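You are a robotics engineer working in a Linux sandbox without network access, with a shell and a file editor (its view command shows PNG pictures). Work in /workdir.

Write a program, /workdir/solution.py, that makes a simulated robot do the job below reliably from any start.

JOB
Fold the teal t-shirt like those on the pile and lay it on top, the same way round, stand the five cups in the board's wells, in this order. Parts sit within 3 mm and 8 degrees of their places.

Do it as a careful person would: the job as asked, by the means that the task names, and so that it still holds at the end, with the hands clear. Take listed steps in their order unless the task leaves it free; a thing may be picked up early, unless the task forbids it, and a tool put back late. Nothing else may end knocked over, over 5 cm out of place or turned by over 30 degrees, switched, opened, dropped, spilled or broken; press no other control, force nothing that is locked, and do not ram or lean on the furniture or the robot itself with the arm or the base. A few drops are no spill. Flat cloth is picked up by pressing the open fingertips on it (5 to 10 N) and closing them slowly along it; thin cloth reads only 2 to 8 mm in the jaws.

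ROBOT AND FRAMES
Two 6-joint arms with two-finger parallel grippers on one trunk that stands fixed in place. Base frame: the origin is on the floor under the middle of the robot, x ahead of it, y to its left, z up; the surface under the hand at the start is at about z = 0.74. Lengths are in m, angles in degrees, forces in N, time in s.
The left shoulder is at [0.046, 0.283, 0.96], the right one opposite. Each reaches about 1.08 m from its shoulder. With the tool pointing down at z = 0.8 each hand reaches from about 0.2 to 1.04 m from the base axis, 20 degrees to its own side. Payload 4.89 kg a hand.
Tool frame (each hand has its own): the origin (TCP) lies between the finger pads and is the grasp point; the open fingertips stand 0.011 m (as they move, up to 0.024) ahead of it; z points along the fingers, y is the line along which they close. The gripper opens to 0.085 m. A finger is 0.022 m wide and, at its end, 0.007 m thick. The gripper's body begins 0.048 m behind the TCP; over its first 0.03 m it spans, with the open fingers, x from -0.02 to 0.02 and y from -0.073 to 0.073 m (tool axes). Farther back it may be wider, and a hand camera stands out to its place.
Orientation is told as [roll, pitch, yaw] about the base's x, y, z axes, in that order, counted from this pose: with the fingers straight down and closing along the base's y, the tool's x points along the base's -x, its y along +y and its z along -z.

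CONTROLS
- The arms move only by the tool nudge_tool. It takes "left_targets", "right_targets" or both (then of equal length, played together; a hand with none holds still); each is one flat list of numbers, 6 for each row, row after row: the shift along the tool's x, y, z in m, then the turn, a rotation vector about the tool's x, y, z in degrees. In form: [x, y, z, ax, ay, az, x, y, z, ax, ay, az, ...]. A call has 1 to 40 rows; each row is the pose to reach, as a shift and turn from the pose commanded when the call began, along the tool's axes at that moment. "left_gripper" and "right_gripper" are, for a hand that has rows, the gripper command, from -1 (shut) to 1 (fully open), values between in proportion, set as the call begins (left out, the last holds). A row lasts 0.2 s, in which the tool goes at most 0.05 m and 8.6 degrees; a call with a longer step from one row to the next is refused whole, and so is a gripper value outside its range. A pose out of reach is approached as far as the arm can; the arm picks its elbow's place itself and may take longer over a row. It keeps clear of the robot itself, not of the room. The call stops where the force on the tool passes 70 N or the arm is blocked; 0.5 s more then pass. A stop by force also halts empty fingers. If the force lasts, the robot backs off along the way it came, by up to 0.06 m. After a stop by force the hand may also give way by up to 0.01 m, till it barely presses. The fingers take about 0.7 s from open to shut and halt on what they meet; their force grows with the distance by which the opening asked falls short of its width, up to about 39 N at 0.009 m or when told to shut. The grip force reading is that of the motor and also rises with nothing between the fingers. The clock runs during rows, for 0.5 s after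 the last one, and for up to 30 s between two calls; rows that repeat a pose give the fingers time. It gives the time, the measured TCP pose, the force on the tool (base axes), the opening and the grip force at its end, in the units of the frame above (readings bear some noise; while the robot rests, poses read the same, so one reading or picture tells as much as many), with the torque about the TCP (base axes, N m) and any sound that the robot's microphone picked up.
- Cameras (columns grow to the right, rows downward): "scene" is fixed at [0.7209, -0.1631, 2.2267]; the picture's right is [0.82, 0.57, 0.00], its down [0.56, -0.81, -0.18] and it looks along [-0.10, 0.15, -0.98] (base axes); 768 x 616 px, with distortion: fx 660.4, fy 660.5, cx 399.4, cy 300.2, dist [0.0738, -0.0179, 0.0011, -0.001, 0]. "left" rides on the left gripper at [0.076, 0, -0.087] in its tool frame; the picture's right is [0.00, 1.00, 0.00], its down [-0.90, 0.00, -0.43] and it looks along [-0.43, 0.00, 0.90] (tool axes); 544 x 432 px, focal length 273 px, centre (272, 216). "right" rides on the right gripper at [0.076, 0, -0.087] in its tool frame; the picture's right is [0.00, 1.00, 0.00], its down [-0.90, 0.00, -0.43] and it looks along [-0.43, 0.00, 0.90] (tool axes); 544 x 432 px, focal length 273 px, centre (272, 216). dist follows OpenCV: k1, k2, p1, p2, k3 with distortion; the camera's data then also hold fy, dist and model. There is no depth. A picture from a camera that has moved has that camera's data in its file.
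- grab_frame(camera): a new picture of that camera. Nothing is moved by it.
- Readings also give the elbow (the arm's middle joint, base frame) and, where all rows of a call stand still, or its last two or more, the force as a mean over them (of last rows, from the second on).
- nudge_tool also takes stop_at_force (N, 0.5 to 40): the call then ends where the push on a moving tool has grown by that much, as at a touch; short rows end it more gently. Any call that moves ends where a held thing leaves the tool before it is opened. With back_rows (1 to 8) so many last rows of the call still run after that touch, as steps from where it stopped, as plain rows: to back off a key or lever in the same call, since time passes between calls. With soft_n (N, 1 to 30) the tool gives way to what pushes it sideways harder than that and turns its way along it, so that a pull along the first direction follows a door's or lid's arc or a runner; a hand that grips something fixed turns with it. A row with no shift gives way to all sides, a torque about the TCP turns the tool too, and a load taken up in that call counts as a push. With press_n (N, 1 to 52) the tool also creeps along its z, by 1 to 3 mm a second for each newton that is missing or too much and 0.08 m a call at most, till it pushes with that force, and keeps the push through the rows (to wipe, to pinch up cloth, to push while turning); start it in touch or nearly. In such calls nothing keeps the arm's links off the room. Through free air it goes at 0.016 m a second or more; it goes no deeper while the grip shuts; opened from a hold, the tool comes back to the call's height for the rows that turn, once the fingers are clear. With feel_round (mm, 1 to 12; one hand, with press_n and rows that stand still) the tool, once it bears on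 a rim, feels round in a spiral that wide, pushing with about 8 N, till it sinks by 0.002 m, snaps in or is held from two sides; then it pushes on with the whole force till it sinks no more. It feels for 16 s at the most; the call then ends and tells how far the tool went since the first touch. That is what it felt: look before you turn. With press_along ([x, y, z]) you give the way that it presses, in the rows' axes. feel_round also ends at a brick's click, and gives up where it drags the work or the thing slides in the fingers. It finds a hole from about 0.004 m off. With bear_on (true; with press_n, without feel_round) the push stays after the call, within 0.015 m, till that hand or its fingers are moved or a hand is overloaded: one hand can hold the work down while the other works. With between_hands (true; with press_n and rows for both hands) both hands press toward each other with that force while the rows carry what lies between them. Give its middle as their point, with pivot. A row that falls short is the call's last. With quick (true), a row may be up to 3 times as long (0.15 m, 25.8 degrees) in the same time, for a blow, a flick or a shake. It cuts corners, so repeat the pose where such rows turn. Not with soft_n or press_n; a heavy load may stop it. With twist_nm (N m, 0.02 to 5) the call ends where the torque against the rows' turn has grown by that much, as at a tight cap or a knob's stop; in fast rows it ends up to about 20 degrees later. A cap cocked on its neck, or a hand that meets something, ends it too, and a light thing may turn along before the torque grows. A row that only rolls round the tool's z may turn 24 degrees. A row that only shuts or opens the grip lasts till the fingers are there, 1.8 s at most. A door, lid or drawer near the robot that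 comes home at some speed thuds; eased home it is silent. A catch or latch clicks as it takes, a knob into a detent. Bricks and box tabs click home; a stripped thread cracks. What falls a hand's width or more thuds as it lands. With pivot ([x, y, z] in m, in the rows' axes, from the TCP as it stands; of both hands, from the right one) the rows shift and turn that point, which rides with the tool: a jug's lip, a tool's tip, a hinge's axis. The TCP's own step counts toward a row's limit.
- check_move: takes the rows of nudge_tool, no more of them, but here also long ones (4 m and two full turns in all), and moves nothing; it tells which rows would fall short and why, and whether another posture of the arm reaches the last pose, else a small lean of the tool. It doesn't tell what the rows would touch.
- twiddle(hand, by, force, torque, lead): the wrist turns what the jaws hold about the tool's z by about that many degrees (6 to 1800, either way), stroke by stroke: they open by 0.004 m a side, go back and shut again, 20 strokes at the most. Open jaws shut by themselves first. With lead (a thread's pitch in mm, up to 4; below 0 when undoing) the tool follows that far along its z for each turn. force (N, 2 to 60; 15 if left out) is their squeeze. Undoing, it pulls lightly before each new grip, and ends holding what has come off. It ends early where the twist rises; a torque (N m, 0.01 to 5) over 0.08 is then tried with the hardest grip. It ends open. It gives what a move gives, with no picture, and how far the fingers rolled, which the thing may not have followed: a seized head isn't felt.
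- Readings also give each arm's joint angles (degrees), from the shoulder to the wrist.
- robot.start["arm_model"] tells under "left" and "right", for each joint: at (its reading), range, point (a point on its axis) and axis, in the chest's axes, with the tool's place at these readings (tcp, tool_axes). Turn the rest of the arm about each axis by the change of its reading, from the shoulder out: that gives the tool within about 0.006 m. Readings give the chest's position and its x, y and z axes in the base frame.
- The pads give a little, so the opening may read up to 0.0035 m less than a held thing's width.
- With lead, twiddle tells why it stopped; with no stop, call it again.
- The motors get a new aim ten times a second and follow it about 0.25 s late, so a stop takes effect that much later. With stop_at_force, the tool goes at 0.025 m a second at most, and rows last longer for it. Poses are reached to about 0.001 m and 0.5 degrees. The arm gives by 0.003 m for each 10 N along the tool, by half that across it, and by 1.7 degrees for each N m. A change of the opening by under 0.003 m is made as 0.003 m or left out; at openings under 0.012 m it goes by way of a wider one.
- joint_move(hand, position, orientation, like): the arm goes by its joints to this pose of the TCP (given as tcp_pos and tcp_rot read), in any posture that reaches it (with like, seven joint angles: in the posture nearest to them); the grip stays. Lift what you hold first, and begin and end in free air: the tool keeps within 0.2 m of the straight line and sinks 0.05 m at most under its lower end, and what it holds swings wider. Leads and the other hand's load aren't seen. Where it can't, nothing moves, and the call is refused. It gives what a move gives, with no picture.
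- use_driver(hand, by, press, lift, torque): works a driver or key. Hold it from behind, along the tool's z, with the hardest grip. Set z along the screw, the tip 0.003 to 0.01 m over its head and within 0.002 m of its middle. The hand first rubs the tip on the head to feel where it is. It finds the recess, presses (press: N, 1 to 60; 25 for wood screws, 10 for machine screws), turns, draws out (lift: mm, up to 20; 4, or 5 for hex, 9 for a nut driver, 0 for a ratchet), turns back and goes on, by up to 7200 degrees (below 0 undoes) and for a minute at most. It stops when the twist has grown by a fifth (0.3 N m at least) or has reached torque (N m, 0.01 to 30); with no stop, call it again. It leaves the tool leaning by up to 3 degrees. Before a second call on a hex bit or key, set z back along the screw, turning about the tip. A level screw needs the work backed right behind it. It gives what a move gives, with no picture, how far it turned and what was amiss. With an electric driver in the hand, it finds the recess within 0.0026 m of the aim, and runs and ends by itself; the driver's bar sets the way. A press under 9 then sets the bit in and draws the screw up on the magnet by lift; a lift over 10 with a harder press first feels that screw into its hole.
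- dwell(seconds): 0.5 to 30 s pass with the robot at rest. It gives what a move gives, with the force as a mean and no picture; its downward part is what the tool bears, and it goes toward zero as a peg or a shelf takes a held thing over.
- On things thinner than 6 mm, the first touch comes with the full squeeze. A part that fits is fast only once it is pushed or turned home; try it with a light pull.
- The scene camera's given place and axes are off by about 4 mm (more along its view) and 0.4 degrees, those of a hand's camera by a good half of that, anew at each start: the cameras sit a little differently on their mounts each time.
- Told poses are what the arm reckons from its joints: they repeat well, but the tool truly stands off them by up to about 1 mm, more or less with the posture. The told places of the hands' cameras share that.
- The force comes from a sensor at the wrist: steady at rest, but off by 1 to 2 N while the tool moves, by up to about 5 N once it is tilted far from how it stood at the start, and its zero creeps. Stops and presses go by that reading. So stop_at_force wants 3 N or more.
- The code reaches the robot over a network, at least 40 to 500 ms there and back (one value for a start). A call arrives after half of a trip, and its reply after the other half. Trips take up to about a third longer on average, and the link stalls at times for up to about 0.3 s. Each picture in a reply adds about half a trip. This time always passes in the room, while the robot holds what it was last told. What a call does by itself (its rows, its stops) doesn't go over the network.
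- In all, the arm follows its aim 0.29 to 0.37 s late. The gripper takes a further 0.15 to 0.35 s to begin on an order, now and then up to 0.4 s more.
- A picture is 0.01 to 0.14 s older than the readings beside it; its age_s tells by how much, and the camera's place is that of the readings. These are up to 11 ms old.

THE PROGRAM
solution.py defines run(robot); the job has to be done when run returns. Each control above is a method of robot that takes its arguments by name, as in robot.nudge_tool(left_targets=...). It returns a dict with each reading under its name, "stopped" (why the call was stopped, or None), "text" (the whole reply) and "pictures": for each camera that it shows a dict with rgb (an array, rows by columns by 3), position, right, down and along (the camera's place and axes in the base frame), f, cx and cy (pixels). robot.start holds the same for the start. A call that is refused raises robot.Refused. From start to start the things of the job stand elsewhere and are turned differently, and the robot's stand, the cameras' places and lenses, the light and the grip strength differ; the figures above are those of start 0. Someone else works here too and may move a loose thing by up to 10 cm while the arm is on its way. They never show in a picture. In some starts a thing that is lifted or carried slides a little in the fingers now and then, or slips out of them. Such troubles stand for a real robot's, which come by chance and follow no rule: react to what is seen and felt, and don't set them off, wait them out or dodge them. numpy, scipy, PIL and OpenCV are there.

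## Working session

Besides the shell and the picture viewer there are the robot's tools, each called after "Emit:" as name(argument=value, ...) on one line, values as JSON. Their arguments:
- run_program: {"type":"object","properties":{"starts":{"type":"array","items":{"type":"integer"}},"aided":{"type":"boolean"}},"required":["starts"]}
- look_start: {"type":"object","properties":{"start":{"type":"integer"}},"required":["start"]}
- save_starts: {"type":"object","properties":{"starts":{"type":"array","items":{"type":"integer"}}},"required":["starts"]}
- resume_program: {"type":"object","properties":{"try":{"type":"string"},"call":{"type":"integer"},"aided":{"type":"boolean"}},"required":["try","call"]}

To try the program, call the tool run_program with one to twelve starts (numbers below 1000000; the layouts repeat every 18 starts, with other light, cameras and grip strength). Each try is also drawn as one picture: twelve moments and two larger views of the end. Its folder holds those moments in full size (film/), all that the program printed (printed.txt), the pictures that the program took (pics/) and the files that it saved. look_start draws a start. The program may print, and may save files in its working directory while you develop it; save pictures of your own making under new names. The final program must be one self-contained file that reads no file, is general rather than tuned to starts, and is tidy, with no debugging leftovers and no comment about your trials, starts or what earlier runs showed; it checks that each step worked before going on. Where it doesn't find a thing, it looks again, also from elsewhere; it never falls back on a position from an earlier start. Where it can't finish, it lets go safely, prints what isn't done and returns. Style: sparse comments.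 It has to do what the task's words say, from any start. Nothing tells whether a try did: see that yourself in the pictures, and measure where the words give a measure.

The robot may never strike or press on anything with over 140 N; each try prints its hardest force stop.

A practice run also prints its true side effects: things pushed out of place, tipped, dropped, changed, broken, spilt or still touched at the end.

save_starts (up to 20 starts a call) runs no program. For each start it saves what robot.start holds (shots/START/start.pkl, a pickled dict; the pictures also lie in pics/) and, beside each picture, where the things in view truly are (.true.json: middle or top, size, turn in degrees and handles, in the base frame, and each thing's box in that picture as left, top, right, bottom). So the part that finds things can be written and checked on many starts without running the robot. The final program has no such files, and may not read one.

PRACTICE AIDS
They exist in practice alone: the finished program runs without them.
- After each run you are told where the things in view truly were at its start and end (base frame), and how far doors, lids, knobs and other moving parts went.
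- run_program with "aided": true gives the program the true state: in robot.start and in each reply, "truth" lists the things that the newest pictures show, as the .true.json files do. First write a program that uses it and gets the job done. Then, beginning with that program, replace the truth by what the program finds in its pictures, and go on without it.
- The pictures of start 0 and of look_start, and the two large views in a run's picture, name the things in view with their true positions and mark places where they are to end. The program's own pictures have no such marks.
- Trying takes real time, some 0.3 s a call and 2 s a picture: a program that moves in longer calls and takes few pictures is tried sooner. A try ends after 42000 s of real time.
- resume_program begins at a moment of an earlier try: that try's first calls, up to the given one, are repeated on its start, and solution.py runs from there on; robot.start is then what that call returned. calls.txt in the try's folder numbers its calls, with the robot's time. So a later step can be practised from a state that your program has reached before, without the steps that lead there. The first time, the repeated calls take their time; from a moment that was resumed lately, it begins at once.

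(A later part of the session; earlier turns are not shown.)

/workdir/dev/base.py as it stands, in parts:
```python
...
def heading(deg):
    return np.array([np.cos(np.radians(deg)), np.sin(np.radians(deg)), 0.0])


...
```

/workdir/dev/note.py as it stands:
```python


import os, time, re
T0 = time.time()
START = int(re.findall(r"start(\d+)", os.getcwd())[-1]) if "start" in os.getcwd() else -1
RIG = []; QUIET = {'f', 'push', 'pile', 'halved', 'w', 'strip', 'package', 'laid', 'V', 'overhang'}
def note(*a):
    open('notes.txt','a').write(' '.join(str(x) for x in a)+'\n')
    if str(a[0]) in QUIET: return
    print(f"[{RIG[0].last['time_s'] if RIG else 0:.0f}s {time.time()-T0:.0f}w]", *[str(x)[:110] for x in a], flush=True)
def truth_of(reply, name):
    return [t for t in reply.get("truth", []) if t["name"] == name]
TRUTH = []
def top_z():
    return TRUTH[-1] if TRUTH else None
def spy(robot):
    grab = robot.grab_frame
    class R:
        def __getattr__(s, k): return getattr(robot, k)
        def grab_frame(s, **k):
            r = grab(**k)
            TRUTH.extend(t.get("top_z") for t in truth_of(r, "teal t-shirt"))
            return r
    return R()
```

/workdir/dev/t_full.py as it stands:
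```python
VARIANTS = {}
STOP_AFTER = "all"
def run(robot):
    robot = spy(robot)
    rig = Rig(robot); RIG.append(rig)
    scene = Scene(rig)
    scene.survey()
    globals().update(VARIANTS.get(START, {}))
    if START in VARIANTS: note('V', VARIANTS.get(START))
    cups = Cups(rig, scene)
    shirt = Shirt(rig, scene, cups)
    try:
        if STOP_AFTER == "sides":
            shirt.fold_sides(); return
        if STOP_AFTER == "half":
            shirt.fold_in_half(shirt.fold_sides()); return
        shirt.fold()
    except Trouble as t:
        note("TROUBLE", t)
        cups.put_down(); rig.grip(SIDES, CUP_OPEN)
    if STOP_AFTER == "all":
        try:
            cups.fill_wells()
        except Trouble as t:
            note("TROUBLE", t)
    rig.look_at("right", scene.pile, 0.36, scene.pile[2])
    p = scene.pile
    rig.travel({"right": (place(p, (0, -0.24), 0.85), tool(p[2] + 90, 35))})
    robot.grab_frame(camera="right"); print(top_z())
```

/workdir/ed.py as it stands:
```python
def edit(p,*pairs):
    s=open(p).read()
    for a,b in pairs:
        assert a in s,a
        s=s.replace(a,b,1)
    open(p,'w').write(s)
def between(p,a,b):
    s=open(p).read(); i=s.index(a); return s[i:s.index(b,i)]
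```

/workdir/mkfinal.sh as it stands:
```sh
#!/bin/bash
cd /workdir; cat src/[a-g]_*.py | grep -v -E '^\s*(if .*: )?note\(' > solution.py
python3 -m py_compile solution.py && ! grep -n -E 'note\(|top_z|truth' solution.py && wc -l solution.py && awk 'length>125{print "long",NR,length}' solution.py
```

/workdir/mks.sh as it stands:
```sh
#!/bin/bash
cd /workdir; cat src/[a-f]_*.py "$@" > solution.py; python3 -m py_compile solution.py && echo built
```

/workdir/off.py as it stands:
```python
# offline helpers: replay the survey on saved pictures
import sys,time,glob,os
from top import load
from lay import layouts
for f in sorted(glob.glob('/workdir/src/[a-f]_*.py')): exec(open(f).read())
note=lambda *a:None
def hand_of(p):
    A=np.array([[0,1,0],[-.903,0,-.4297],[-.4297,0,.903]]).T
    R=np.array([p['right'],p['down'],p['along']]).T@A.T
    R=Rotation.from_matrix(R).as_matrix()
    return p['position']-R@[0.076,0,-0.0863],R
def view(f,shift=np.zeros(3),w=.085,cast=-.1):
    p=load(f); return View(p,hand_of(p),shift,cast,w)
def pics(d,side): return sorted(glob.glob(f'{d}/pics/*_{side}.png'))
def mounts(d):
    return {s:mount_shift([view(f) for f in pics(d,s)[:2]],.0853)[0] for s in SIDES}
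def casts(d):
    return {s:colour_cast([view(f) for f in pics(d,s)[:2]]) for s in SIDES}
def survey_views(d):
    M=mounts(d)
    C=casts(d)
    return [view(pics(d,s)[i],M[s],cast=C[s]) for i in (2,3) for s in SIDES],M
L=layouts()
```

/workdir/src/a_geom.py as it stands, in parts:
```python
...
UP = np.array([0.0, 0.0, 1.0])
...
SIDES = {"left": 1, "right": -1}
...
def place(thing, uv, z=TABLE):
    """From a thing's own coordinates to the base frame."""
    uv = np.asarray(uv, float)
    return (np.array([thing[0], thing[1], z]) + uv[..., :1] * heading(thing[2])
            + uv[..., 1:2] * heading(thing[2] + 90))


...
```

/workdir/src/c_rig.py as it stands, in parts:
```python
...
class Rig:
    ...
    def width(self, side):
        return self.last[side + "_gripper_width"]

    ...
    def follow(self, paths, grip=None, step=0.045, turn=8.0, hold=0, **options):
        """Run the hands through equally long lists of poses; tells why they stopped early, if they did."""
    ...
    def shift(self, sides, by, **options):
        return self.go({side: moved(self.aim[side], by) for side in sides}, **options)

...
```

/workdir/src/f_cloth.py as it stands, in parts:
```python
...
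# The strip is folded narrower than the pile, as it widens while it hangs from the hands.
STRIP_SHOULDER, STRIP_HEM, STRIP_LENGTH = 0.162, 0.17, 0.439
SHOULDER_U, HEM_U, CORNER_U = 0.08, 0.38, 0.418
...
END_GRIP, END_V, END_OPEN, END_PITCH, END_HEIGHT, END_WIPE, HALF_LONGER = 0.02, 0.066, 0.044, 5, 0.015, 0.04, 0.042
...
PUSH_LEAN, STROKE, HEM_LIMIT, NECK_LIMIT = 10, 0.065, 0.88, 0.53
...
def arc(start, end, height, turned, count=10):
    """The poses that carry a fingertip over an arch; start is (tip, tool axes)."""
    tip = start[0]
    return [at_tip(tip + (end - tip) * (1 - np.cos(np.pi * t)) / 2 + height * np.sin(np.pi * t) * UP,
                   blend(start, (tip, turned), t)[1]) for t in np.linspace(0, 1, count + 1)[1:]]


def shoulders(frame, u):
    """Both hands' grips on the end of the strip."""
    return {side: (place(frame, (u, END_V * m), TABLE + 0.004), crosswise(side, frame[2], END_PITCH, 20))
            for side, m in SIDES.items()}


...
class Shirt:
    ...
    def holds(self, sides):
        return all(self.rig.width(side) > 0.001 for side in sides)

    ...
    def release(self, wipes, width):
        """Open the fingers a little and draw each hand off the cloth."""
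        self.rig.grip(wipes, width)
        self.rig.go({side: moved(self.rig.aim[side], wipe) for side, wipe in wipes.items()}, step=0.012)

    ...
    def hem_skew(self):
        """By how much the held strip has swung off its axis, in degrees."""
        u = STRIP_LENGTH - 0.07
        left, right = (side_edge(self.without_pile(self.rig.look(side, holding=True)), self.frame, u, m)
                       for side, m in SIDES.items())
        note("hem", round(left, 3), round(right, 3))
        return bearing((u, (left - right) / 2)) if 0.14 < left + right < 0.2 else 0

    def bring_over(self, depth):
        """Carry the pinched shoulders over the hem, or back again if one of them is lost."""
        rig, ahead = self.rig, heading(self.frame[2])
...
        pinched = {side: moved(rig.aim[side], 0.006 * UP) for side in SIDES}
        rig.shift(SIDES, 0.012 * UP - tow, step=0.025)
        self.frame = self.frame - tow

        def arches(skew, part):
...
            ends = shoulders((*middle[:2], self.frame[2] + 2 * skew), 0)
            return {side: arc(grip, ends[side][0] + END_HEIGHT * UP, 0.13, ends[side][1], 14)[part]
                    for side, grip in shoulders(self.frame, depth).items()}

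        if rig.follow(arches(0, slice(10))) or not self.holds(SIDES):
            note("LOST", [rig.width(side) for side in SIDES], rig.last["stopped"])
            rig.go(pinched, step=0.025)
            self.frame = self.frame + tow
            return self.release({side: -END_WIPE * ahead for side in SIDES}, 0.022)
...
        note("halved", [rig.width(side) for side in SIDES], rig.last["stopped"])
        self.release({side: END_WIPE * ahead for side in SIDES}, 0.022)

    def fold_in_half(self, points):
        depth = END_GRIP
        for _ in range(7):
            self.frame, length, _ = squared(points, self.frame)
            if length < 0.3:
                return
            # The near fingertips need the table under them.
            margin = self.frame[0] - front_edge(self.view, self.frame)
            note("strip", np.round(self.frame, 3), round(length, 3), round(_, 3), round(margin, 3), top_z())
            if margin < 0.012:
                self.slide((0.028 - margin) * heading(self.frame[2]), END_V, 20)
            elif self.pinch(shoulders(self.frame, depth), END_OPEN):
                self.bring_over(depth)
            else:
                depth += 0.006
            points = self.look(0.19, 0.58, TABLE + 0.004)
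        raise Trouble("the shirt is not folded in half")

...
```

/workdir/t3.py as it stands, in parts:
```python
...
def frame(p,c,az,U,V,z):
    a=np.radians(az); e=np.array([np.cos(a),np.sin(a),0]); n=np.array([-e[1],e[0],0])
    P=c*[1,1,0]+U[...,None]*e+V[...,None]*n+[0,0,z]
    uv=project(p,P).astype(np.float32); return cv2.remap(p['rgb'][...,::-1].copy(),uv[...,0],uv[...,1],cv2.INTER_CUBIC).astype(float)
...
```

Emit:
resume_program(try="054_start385", call=99, aided=true)

```text
start 385: the program ran to its end; ended at 222 s after 32 calls; force stops 0; side effects: none; picture: runs/059_start385/film.png
truly, at the start (base frame, m): teal t-shirt middle [0.834, 0.1, 0.742], its own corners (two of the hem, then the upper outer ends) [[1.066, 0.266, 0.742], [1.065, -0.067, 0.742], [0.719, -0.153, 0.743], [0.719, 0.352, 0.743]], the middle of its top edge [0.631, 0.1, 0.742], 100% lying open; prize board middle [0.853, 0.529, 0.75], turned 69.0 degrees; prize cup middle [0.701, -0.217, 0.771], turned -168.0 degrees; prize cup middle [0.623, -0.328, 0.771], turned -61.0 degrees; prize cup middle [0.726, -0.307, 0.771], turned -147.0 degrees; prize cup middle [0.68, -0.151, 0.771], turned 133.0 degrees; prize cup middle [0.646, -0.216, 0.771], turned -173.0 degrees; folded teal t-shirt middle [0.928, -0.238, 0.771], turned -89.0 degrees; folded teal t-shirt middle [0.923, -0.244, 0.75], turned -91.0 degrees
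truly, at the end (base frame, m): teal t-shirt middle [0.707, 0.085, 0.76], its own corners (two of the hem, then the upper outer ends) [[0.856, 0.093, 0.757], [0.858, 0.054, 0.764], [0.669, 0.093, 0.78], [0.666, 0.07, 0.758]], the middle of its top edge [0.662, 0.041, 0.766], 28% lying open; prize board middle [0.853, 0.529, 0.75], turned 69.0 degrees; prize cup middle [0.701, -0.217, 0.771], turned -168.0 degrees; prize cup middle [0.623, -0.328, 0.771], turned -61.0 degrees; prize cup middle [0.726, -0.307, 0.771], turned -147.0 degrees; prize cup middle [0.685, -0.375, 0.771], turned 133.0 degrees; prize cup middle [0.646, -0.216, 0.771], turned -173.0 degrees
[173s 1w] strip [0.579 0.105 0.965] 0.436 0.167 0.002 0.78
[187s 66w] strip [0.597 0.105 1.043] 0.419 0.168 0.02 0.78
[211s 225w] LOST [0.0, 0.004] None
```

```bash
cd /workdir && python3 - <<'E'
from ed import edit
edit('src/f_cloth.py',("0.162, 0.17, 0.439","0.162, 0.17, 0.435"))
E
python3 top.py v/m.jpg 2 .5 1.05 -.1 .3 900 $(ls runs/059_start385/pics/*_left.png | tail -1)
```

```text
(no output)
```

View /workdir/v/m.jpg

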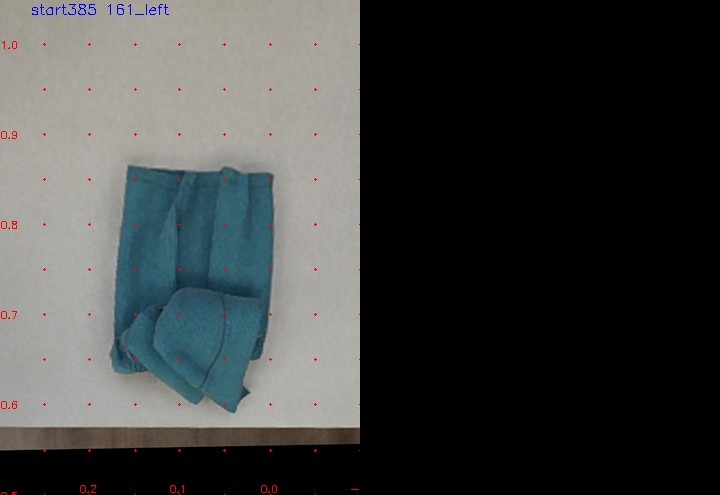

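```bash
cd /workdir && grep -h '^laid' runs/0*/notes.txt | tr -d '[],' | awk '{print $2; print $3}' | sort -n | sed -n '1p;$p' | tr '\n' ' '; grep -h '^halved' runs/0[2-5]*/notes.txt | tr -d '[],' | awk '{print $2; print $3}' | sort -n | sed -n '1,4p;$p'| tr '\n' ' '; python3 - <<'E'
s=open('src/f_cloth.py').read()
a=s.index('    def bring_over'); b=s.index('    def fold_in_half')
s=s[:a]+'''    def bring_over(self, depth):
        """Carry the pinched shoulders over the hem, aiming anew on the way."""
        rig, ahead = self.rig, heading(self.frame[2])
        tow = max(0, place(self.frame, (STRIP_LENGTH, 0))[0] - HEM_LIMIT) * ahead
        rig.shift(SIDES, 0.012 * UP - tow, step=0.025)
        self.frame = self.frame - tow

        def arches(skew, part):
            middle = place(self.frame + (0, 0, skew), (STRIP_LENGTH + HALF_LONGER - depth - END_OPEN / 2, 0))
            ends = shoulders((*middle[:2], self.frame[2] + 2 * skew), 0)
            return {side: arc(grip, ends[side][0] + END_HEIGHT * UP, 0.13, ends[side][1], 14)[part]
                    for side, grip in shoulders(self.frame, depth).items()}

        stopped = rig.follow(arches(0, slice(10))) or rig.follow(arches(self.hem_skew(), slice(10, None)))
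        note("halved", [rig.width(side) for side in SIDES], rig.last["stopped"])
        if stopped or not self.holds(SIDES):
            print("A shoulder fell short of the hem, so the shirt may not be neat.")
        self.release({side: END_WIPE * ahead for side in SIDES}, 0.022)

'''+s[b:]
s=s.replace("return all(self.rig.width(side) > 0.001 for side in sides)","return all(0.001 < self.rig.width(side) < 0.02 for side in sides)")
open('src/f_cloth.py','w').write(s)
E
sed -i "s/'V', 'overhang'/'V', 'overhang', 'hem'/" dev/note.py; echo 'STOP_AFTER = "cloth"' > dev/var.py; ./mks.sh dev/note.py dev/t_full.py dev/var.py; python3 -c "print([(n,n%18) for n in range(1080,1098)])"
```

```text
0.0032 0.0088 0.0017 0.002 0.002 0.002 0.0058 built
[(1080, 0), (1081, 1), (1082, 2), (1083, 3), (1084, 4), (1085, 5), (1086, 6), (1087, 7), (1088, 8), (1089, 9), (1090, 10), (1091, 11), (1092, 12), (1093, 13), (1094, 14), (1095, 15), (1096, 16), (1097, 17)]
```

```bash
cd /workdir && sed -i 's/self.rig.width(side) < 0.02 for/self.rig.width(side) < 0.015 for/' src/f_cloth.py && ./mks.sh dev/note.py dev/t_full.py dev/var.py
```

```text
built
```

Emit:
run_program(starts=[1082,1086,1087,1089,1091,1094,1096,1097], aided=true)

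```text
start 1082: the program ran to its end; ended at 330 s after 196 calls; force stops 0; side effects: none; picture: runs/060_start1082/film.png
truly, at the start (base frame, m): teal t-shirt middle [0.834, 0.0, 0.742], its own corners (two of the hem, then the upper outer ends) [[1.066, 0.166, 0.742], [1.065, -0.167, 0.742], [0.719, -0.253, 0.743], [0.719, 0.252, 0.743]], the middle of its top edge [0.631, 0.0, 0.742], 100% lying open; prize board middle [0.794, 0.436, 0.75], turned 35.0 degrees; prize cup middle [0.636, -0.365, 0.771], turned -117.0 degrees; prize cup middle [0.726, -0.456, 0.771], turned 159.0 degrees; prize cup middle [0.778, -0.526, 0.771], turned -95.0 degrees; prize cup middle [0.811, -0.323, 0.771], turned -117.0 degrees; prize cup middle [0.849, -0.201, 0.771], turned 105.0 degrees
truly, at the end (base frame, m): teal t-shirt middle [0.962, -0.36, 0.796], its own corners (two of the hem, then the upper outer ends) [[1.021, -0.303, 0.79], [1.007, -0.414, 0.797], [1.031, -0.37, 0.808], [1.002, -0.301, 0.813]], the middle of its top edge [1.072, -0.347, 0.784], 28% lying open; prize board middle [0.794, 0.436, 0.75], turned 35.0 degrees; prize cup middle [0.636, -0.365, 0.771], turned -117.0 degrees; prize cup middle [0.726, -0.456, 0.771], turned 159.0 degrees; prize cup middle [0.778, -0.526, 0.771], turned -95.0 degrees; prize cup middle [0.775, -0.27, 0.771], turned -117.0 degrees; prize cup middle [0.73, -0.33, 0.771], turned 104.0 degrees; folded teal t-shirt middle [0.98, -0.352, 0.771], turned -83.0 degrees; folded teal t-shirt middle [0.974, -0.35, 0.75], turned -83.0 degrees
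0.819

start 1086: the program ran to its end; ended at 292 s after 170 calls; force stops 0; side effects: none; picture: runs/060_start1086/film.png
truly, at the start (base frame, m): teal t-shirt middle [0.784, 0.0, 0.742], its own corners (two of the hem, then the upper outer ends) [[1.016, 0.166, 0.742], [1.015, -0.167, 0.742], [0.669, -0.253, 0.743], [0.669, 0.252, 0.743]], the middle of its top edge [0.581, 0.0, 0.742], 100% lying open; prize board middle [0.776, 0.404, 0.75], turned -47.0 degrees; prize cup middle [0.576, -0.291, 0.771], turned 149.0 degrees; prize cup middle [0.565, -0.362, 0.771], turned -77.0 degrees; prize cup middle [0.611, -0.485, 0.771], turned 120.0 degrees; prize cup middle [0.623, -0.361, 0.771], turned -108.0 degrees; prize cup middle [0.564, -0.429, 0.771], turned -89.0 degrees; folded teal t-shirt middle [0.954, -0.358, 0.771], turned -86.0 degrees; folded teal t-shirt middle [0.949, -0.365, 0.75], turned -89.0 degrees
truly, at the end (base frame, m): teal t-shirt middle [0.951, -0.357, 0.796], its own corners (two of the hem, then the upper outer ends) [[1.009, -0.328, 0.801], [1.022, -0.369, 0.787], [1.03, -0.358, 0.799], [1.01, -0.319, 0.808]], the middle of its top edge [1.069, -0.363, 0.783], 29% lying open; prize board middle [0.776, 0.404, 0.75], turned -47.0 degrees; prize cup middle [0.576, -0.291, 0.771], turned 149.0 degrees; prize cup middle [0.565, -0.362, 0.771], turned -77.0 degrees; prize cup middle [0.611, -0.485, 0.771], turned 120.0 degrees; prize cup middle [0.623, -0.361, 0.771], turned -108.0 degrees; prize cup middle [0.564, -0.429, 0.771], turned -89.0 degrees; folded teal t-shirt middle [0.963, -0.356, 0.771], turned -84.0 degrees; folded teal t-shirt middle [0.956, -0.354, 0.75], turned -83.0 degrees
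0.82

start 1087: the program ran to its end; ended at 262 s after 172 calls; force stops 0; side effects: none; picture: runs/060_start1087/film.png
truly, at the start (base frame, m): teal t-shirt middle [0.834, 0.1, 0.742], its own corners (two of the hem, then the upper outer ends) [[1.066, 0.266, 0.742], [1.065, -0.067, 0.742], [0.719, -0.153, 0.743], [0.719, 0.352, 0.743]], the middle of its top edge [0.631, 0.1, 0.742], 100% lying open; prize board middle [0.853, 0.529, 0.75], turned 69.0 degrees; prize cup middle [0.701, -0.217, 0.771], turned -168.0 degrees; prize cup middle [0.623, -0.328, 0.771], turned -61.0 degrees; prize cup middle [0.726, -0.307, 0.771], turned -147.0 degrees; prize cup middle [0.68, -0.151, 0.771], turned 133.0 degrees; prize cup middle [0.646, -0.216, 0.771], turned -173.0 degrees
truly, at the end (base frame, m): teal t-shirt middle [0.909, -0.234, 0.795], its own corners (two of the hem, then the upper outer ends) [[0.986, -0.223, 0.796], [0.976, -0.255, 0.806], [0.972, -0.221, 0.809], [0.97, -0.183, 0.808]], the middle of its top edge [1.017, -0.227, 0.783], 27% lying open; prize board middle [0.853, 0.529, 0.75], turned 69.0 degrees; prize cup middle [0.701, -0.217, 0.771], turned -168.0 degrees; prize cup middle [0.623, -0.328, 0.771], turned -61.0 degrees; prize cup middle [0.745, -0.419, 0.771], turned -148.0 degrees; prize cup middle [0.685, -0.375, 0.771], turned 133.0 degrees; prize cup middle [0.646, -0.216, 0.771], turned -173.0 degrees; folded teal t-shirt middle [0.928, -0.235, 0.771], turned -87.0 degrees; folded teal t-shirt middle [0.922, -0.234, 0.75], turned -87.0 degrees
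[26s 41w] high carry
0.818

start 1089: the program ran to its end; ended at 299 s after 173 calls; force stops 0; side effects: none; picture: runs/060_start1089/film.png
truly, at the start (base frame, m): teal t-shirt middle [0.834, 0.0, 0.742], its own corners (two of the hem, then the upper outer ends) [[1.066, 0.166, 0.742], [1.065, -0.167, 0.742], [0.719, -0.253, 0.743], [0.719, 0.252, 0.743]], the middle of its top edge [0.631, 0.0, 0.742], 100% lying open; prize board middle [0.77, 0.364, 0.75], turned -82.0 degrees; prize cup middle [0.691, -0.348, 0.771], turned -95.0 degrees; prize cup middle [0.765, -0.346, 0.771], turned -140.0 degrees; prize cup middle [0.632, -0.304, 0.771], turned 161.0 degrees; prize cup middle [0.656, -0.508, 0.771], turned -165.0 degrees; prize cup middle [0.712, -0.452, 0.771], turned 139.0 degrees; folded teal t-shirt middle [0.992, -0.303, 0.771], turned -63.0 degrees; folded teal t-shirt middle [0.99, -0.311, 0.75], turned -65.0 degrees
truly, at the end (base frame, m): teal t-shirt middle [0.98, -0.314, 0.798], its own corners (two of the hem, then the upper outer ends) [[1.046, -0.255, 0.787], [1.063, -0.291, 0.786], [1.066, -0.309, 0.806], [0.979, -0.253, 0.816]], the middle of its top edge [1.067, -0.258, 0.783], 27% lying open; prize board middle [0.77, 0.364, 0.75], turned -82.0 degrees; prize cup middle [0.691, -0.348, 0.771], turned -95.0 degrees; prize cup middle [0.765, -0.346, 0.771], turned -140.0 degrees; prize cup middle [0.632, -0.304, 0.771], turned 161.0 degrees; prize cup middle [0.656, -0.508, 0.771], turned -165.0 degrees; prize cup middle [0.712, -0.452, 0.771], turned 139.0 degrees; folded teal t-shirt middle [0.989, -0.296, 0.771], turned -62.0 degrees; folded teal t-shirt middle [0.986, -0.3, 0.75], turned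 -63.0 degrees
0.824

start 1091: the program ran to its end; ended at 220 s after 139 calls; force stops 0; side effects: none; picture: runs/060_start1091/film.png
truly, at the start (base frame, m): teal t-shirt middle [0.784, 0.15, 0.742], its own corners (two of the hem, then the upper outer ends) [[1.016, 0.316, 0.742], [1.015, -0.017, 0.742], [0.669, -0.103, 0.743], [0.669, 0.402, 0.743]], the middle of its top edge [0.581, 0.15, 0.742], 100% lying open; prize board middle [0.865, 0.461, 0.75], turned -93.0 degrees; prize cup middle [0.612, -0.347, 0.771], turned 14.0 degrees; prize cup middle [0.659, -0.251, 0.771], turned 86.0 degrees; prize cup middle [0.623, -0.085, 0.771], turned -12.0 degrees; prize cup middle [0.671, -0.383, 0.771], turned -135.0 degrees; prize cup middle [0.568, -0.124, 0.771], turned -5.0 degrees; folded teal t-shirt middle [0.823, -0.224, 0.771], turned -90.0 degrees; folded teal t-shirt middle [0.818, -0.23, 0.75], turned -93.0 degrees
truly, at the end (base frame, m): teal t-shirt middle [0.808, -0.224, 0.796], its own corners (two of the hem, then the upper outer ends) [[0.873, -0.2, 0.793], [0.891, -0.254, 0.792], [0.879, -0.241, 0.808], [0.863, -0.179, 0.813]], the middle of its top edge [0.915, -0.224, 0.783], 27% lying open; prize board middle [0.865, 0.461, 0.75], turned -93.0 degrees; prize cup middle [0.612, -0.347, 0.771], turned 14.0 degrees; prize cup middle [0.659, -0.251, 0.771], turned 86.0 degrees; prize cup middle [0.624, -0.18, 0.771], turned -12.0 degrees; prize cup middle [0.671, -0.383, 0.771], turned -135.0 degrees; prize cup middle [0.568, -0.124, 0.771], turned -5.0 degrees; folded teal t-shirt middle [0.823, -0.224, 0.771], turned -90.0 degrees; folded teal t-shirt middle [0.818, -0.23, 0.75], turned -93.0 degrees
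0.82

start 1094: the program ran to its end; ended at 347 s after 192 calls; force stops 0; side effects: none; picture: runs/060_start1094/film.png
truly, at the start (base frame, m): teal t-shirt middle [0.834, -0.05, 0.742], its own corners (two of the hem, then the upper outer ends) [[1.066, 0.116, 0.742], [1.065, -0.217, 0.742], [0.719, -0.303, 0.743], [0.719, 0.202, 0.743]], the middle of its top edge [0.631, -0.05, 0.742], 100% lying open; prize board middle [0.825, 0.417, 0.75], turned -136.0 degrees; prize cup middle [0.609, -0.536, 0.771], turned -117.0 degrees; prize cup middle [0.635, -0.357, 0.771], turned -172.0 degrees; prize cup middle [0.751, -0.486, 0.771], turned -144.0 degrees; prize cup middle [0.669, -0.548, 0.771], turned -170.0 degrees; prize cup middle [0.712, -0.405, 0.771], turned -97.0 degrees
truly, at the end (base frame, m): teal t-shirt middle [0.936, -0.398, 0.795], its own corners (two of the hem, then the upper outer ends) [[1.007, -0.401, 0.792], [0.996, -0.457, 0.789], [0.996, -0.433, 0.809], [1.008, -0.403, 0.804]], the middle of its top edge [1.041, -0.429, 0.783], 29% lying open; prize board middle [0.825, 0.417, 0.75], turned -136.0 degrees; prize cup middle [0.609, -0.536, 0.771], turned -117.0 degrees; prize cup middle [0.635, -0.357, 0.771], turned -172.0 degrees; prize cup middle [0.751, -0.486, 0.771], turned -144.0 degrees; prize cup middle [0.669, -0.548, 0.771], turned -170.0 degrees; prize cup middle [0.712, -0.405, 0.771], turned -97.0 degrees; folded teal t-shirt middle [0.945, -0.398, 0.771], turned -105.0 degrees; folded teal t-shirt middle [0.94, -0.395, 0.75], turned -106.0 degrees
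0.818

start 1096: the program ran to its end; ended at 207 s after 109 calls; force stops 0; side effects: none; picture: runs/060_start1096/film.png
truly, at the start (base frame, m): teal t-shirt middle [0.734, 0.0, 0.742], its own corners (two of the hem, then the upper outer ends) [[0.966, 0.166, 0.742], [0.965, -0.167, 0.742], [0.619, -0.253, 0.743], [0.619, 0.252, 0.743]], the middle of its top edge [0.531, 0.0, 0.742], 100% lying open; prize board middle [0.732, 0.436, 0.75], turned 20.0 degrees; prize cup middle [0.708, -0.485, 0.771], turned -41.0 degrees; prize cup middle [0.52, -0.38, 0.771], turned 165.0 degrees; prize cup middle [0.525, -0.31, 0.771], turned 110.0 degrees; prize cup middle [0.574, -0.416, 0.771], turned 143.0 degrees; prize cup middle [0.654, -0.303, 0.771], turned 30.0 degrees; folded teal t-shirt middle [0.847, -0.281, 0.771], turned -86.0 degrees; folded teal t-shirt middle [0.842, -0.288, 0.75], turned -88.0 degrees
truly, at the end (base frame, m): teal t-shirt middle [0.831, -0.286, 0.796], its own corners (two of the hem, then the upper outer ends) [[0.917, -0.26, 0.794], [0.908, -0.3, 0.797], [0.89, -0.282, 0.809], [0.876, -0.258, 0.814]], the middle of its top edge [0.935, -0.291, 0.783], 28% lying open; prize board middle [0.732, 0.436, 0.75], turned 20.0 degrees; prize cup middle [0.708, -0.485, 0.771], turned -41.0 degrees; prize cup middle [0.52, -0.38, 0.771], turned 165.0 degrees; prize cup middle [0.525, -0.31, 0.771], turned 110.0 degrees; prize cup middle [0.574, -0.416, 0.771], turned 143.0 degrees; prize cup middle [0.654, -0.303, 0.771], turned 30.0 degrees; folded teal t-shirt middle [0.847, -0.281, 0.771], turned -86.0 degrees; folded teal t-shirt middle [0.842, -0.288, 0.75], turned -88.0 degrees
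0.82

start 1097: the program ran to its end; ended at 254 s after 132 calls; force stops 0; side effects: none; picture: runs/060_start1097/film.png
truly, at the start (base frame, m): teal t-shirt middle [0.679, -0.026, 0.742], its own corners (two of the hem, then the upper outer ends) [[0.911, 0.139, 0.742], [0.91, -0.194, 0.742], [0.563, -0.278, 0.743], [0.565, 0.227, 0.743]], the middle of its top edge [0.476, -0.025, 0.742], 100% lying open; prize board middle [0.585, 0.278, 0.75], turned -83.0 degrees; prize cup middle [0.613, -0.532, 0.771], turned 125.0 degrees; prize cup middle [0.616, -0.341, 0.771], turned 124.0 degrees; prize cup middle [0.515, -0.282, 0.771], turned -70.0 degrees; prize cup middle [0.482, -0.542, 0.771], turned -41.0 degrees; prize cup middle [0.507, -0.446, 0.771], turned -126.0 degrees; folded teal t-shirt middle [0.81, -0.391, 0.771], turned -81.0 degrees; folded teal t-shirt middle [0.805, -0.398, 0.75], turned -84.0 degrees
truly, at the end (base frame, m): teal t-shirt middle [0.797, -0.383, 0.797], its own corners (two of the hem, then the upper outer ends) [[0.856, -0.337, 0.8], [0.87, -0.395, 0.789], [0.869, -0.407, 0.808], [0.838, -0.362, 0.818]], the middle of its top edge [0.905, -0.364, 0.783], 27% lying open; prize board middle [0.585, 0.278, 0.75], turned -83.0 degrees; prize cup middle [0.613, -0.532, 0.771], turned 125.0 degrees; prize cup middle [0.616, -0.341, 0.771], turned 124.0 degrees; prize cup middle [0.515, -0.282, 0.771], turned -70.0 degrees; prize cup middle [0.507, -0.446, 0.771], turned -126.0 degrees; folded teal t-shirt middle [0.811, -0.382, 0.771], turned -80.0 degrees; folded teal t-shirt middle [0.806, -0.385, 0.75], turned -82.0 degrees
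[33s 153w] LOST [0.0007] None
0.825
```

```bash
cd /workdir; grep -h -E '^(hem|strip)' runs/060_*/notes.txt | tr '\n' ';' | sed 's/;strip/\nstrip/g'; echo; python3 rep8.py runs/060_* && cp v/m.jpg v/a.jpg; python3 rep9.py runs/060_* && python3 -c "
import cv2,numpy as np
a,b=cv2.imread('v/a.jpg'),cv2.imread('v/m.jpg'); w=min(a.shape[1],b.shape[1]); cv2.imwrite('v/m.jpg',np.vstack([a[:,:w],b[:,:w]]),[1,88])"
```

```text
strip [0.581 0.025 2.271] 0.439 0.174 0.004 0.783
strip [0.597 0.026 2.291] 0.423 0.178 0.018 0.781;hem 0.086 0.101
strip [ 0.539  0.022 -0.935] 0.436 0.174 0.012 0.771
strip [ 0.55   0.022 -1.141] 0.424 0.175 0.022 0.769;hem 0.079 0.086
strip [ 0.576  0.109 -0.163] 0.438 0.168 -0.0 0.772
strip [ 0.595  0.109 -0.326] 0.421 0.17 0.018 0.772;hem 0.084 0.083
strip [0.579 0.031 8.89 ] 0.434 0.173 0.002 0.778
strip [0.592 0.034 8.709] 0.421 0.176 0.014 0.776;hem 0.05 0.117
strip [0.525 0.148 1.103] 0.438 0.169 -0.0 0.781
strip [0.54  0.147 1.229] 0.423 0.171 0.016 0.78;hem 0.083 0.085
strip [0.583 0.04  1.075] 0.438 0.165 0.006 0.78
strip [0.594 0.04  0.933] 0.426 0.167 0.016 0.781;hem 0.055 0.112
strip [ 0.523  0.029 -1.537] 0.433 0.174 0.523 0.783;hem 0.097 0.079
strip [ 0.467 -0.013 -1.619] 0.44 0.175 0.467 0.777;hem 0.095 0.078;
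skip runs/060_start1087
skip runs/060_start1094
skip runs/060_start1096
skip runs/060_start1097
near far left right (mm beyond the pile) [ 3.2 -0.   2.4  4.6] [2.6 7.1 7.  5.7] [ 8. 12. 12. 12.]
```

View /workdir/v/m.jpg

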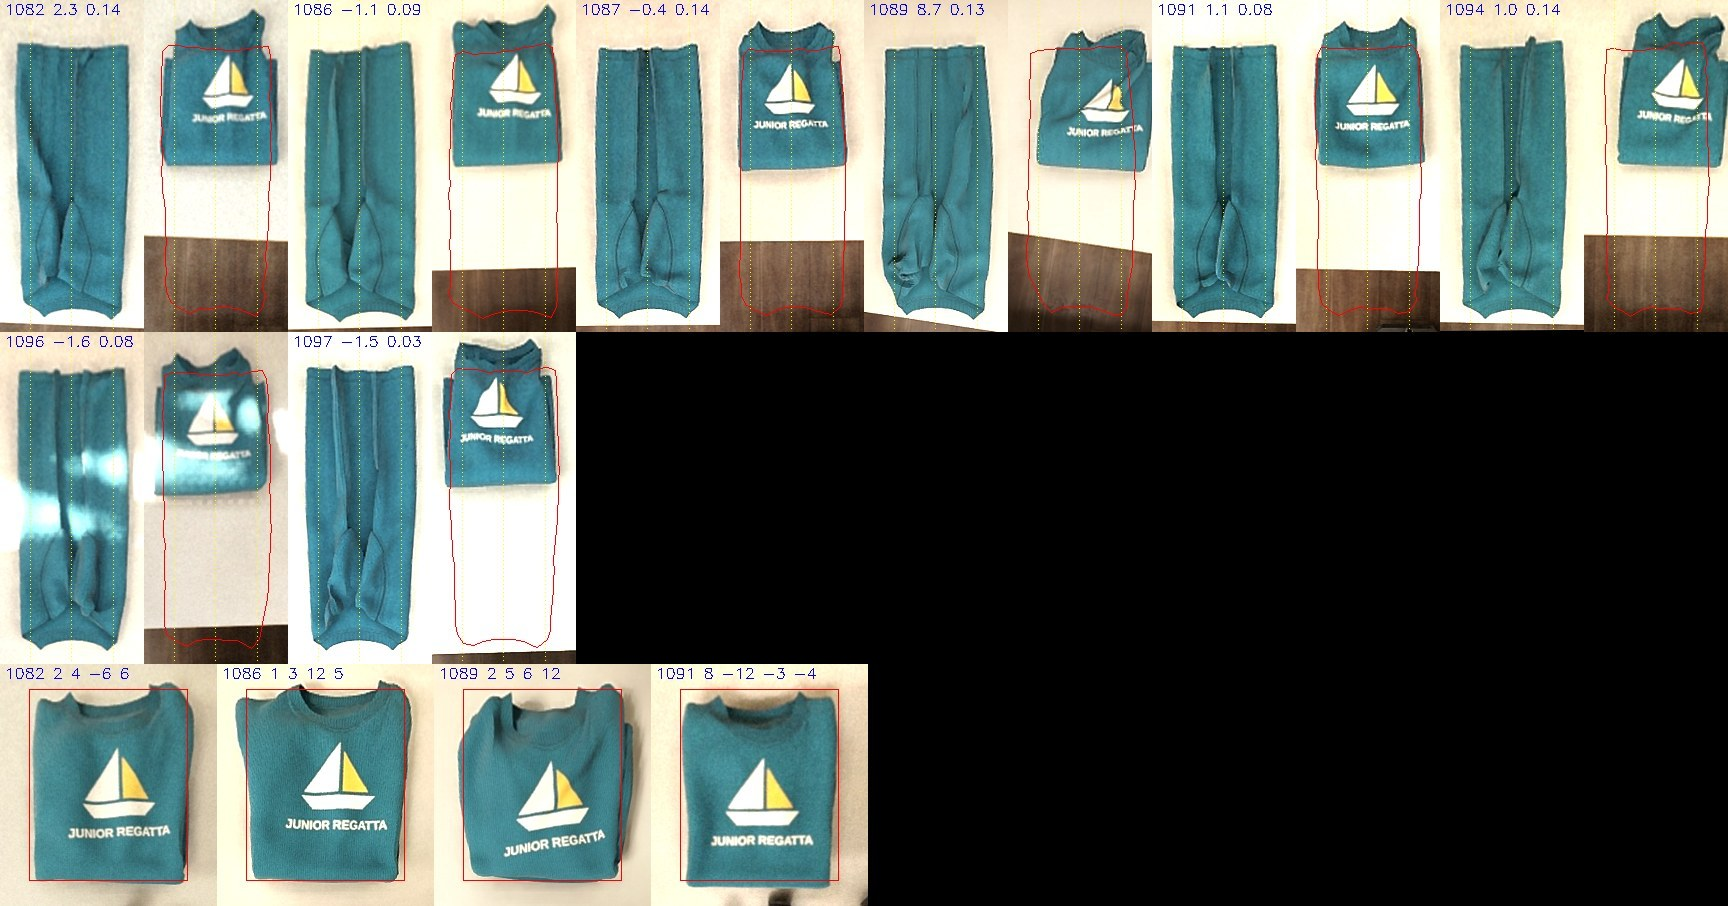

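```bash
cd /workdir && ./mkfinal.sh && cp solution.py keep/final_e.py && rm -rf keep/src_e && cp -r src keep/src_e; python3 -m pyflakes solution.py 2>/dev/null; python3 -c "print([(n,n%18) for n in (390,392,393,395,396,397,398,401,402,403,404,405)])"
```

```text
1361 solution.py
[(390, 12), (392, 14), (393, 15), (395, 17), (396, 0), (397, 1), (398, 2), (401, 5), (402, 6), (403, 7), (404, 8), (405, 9)]
```

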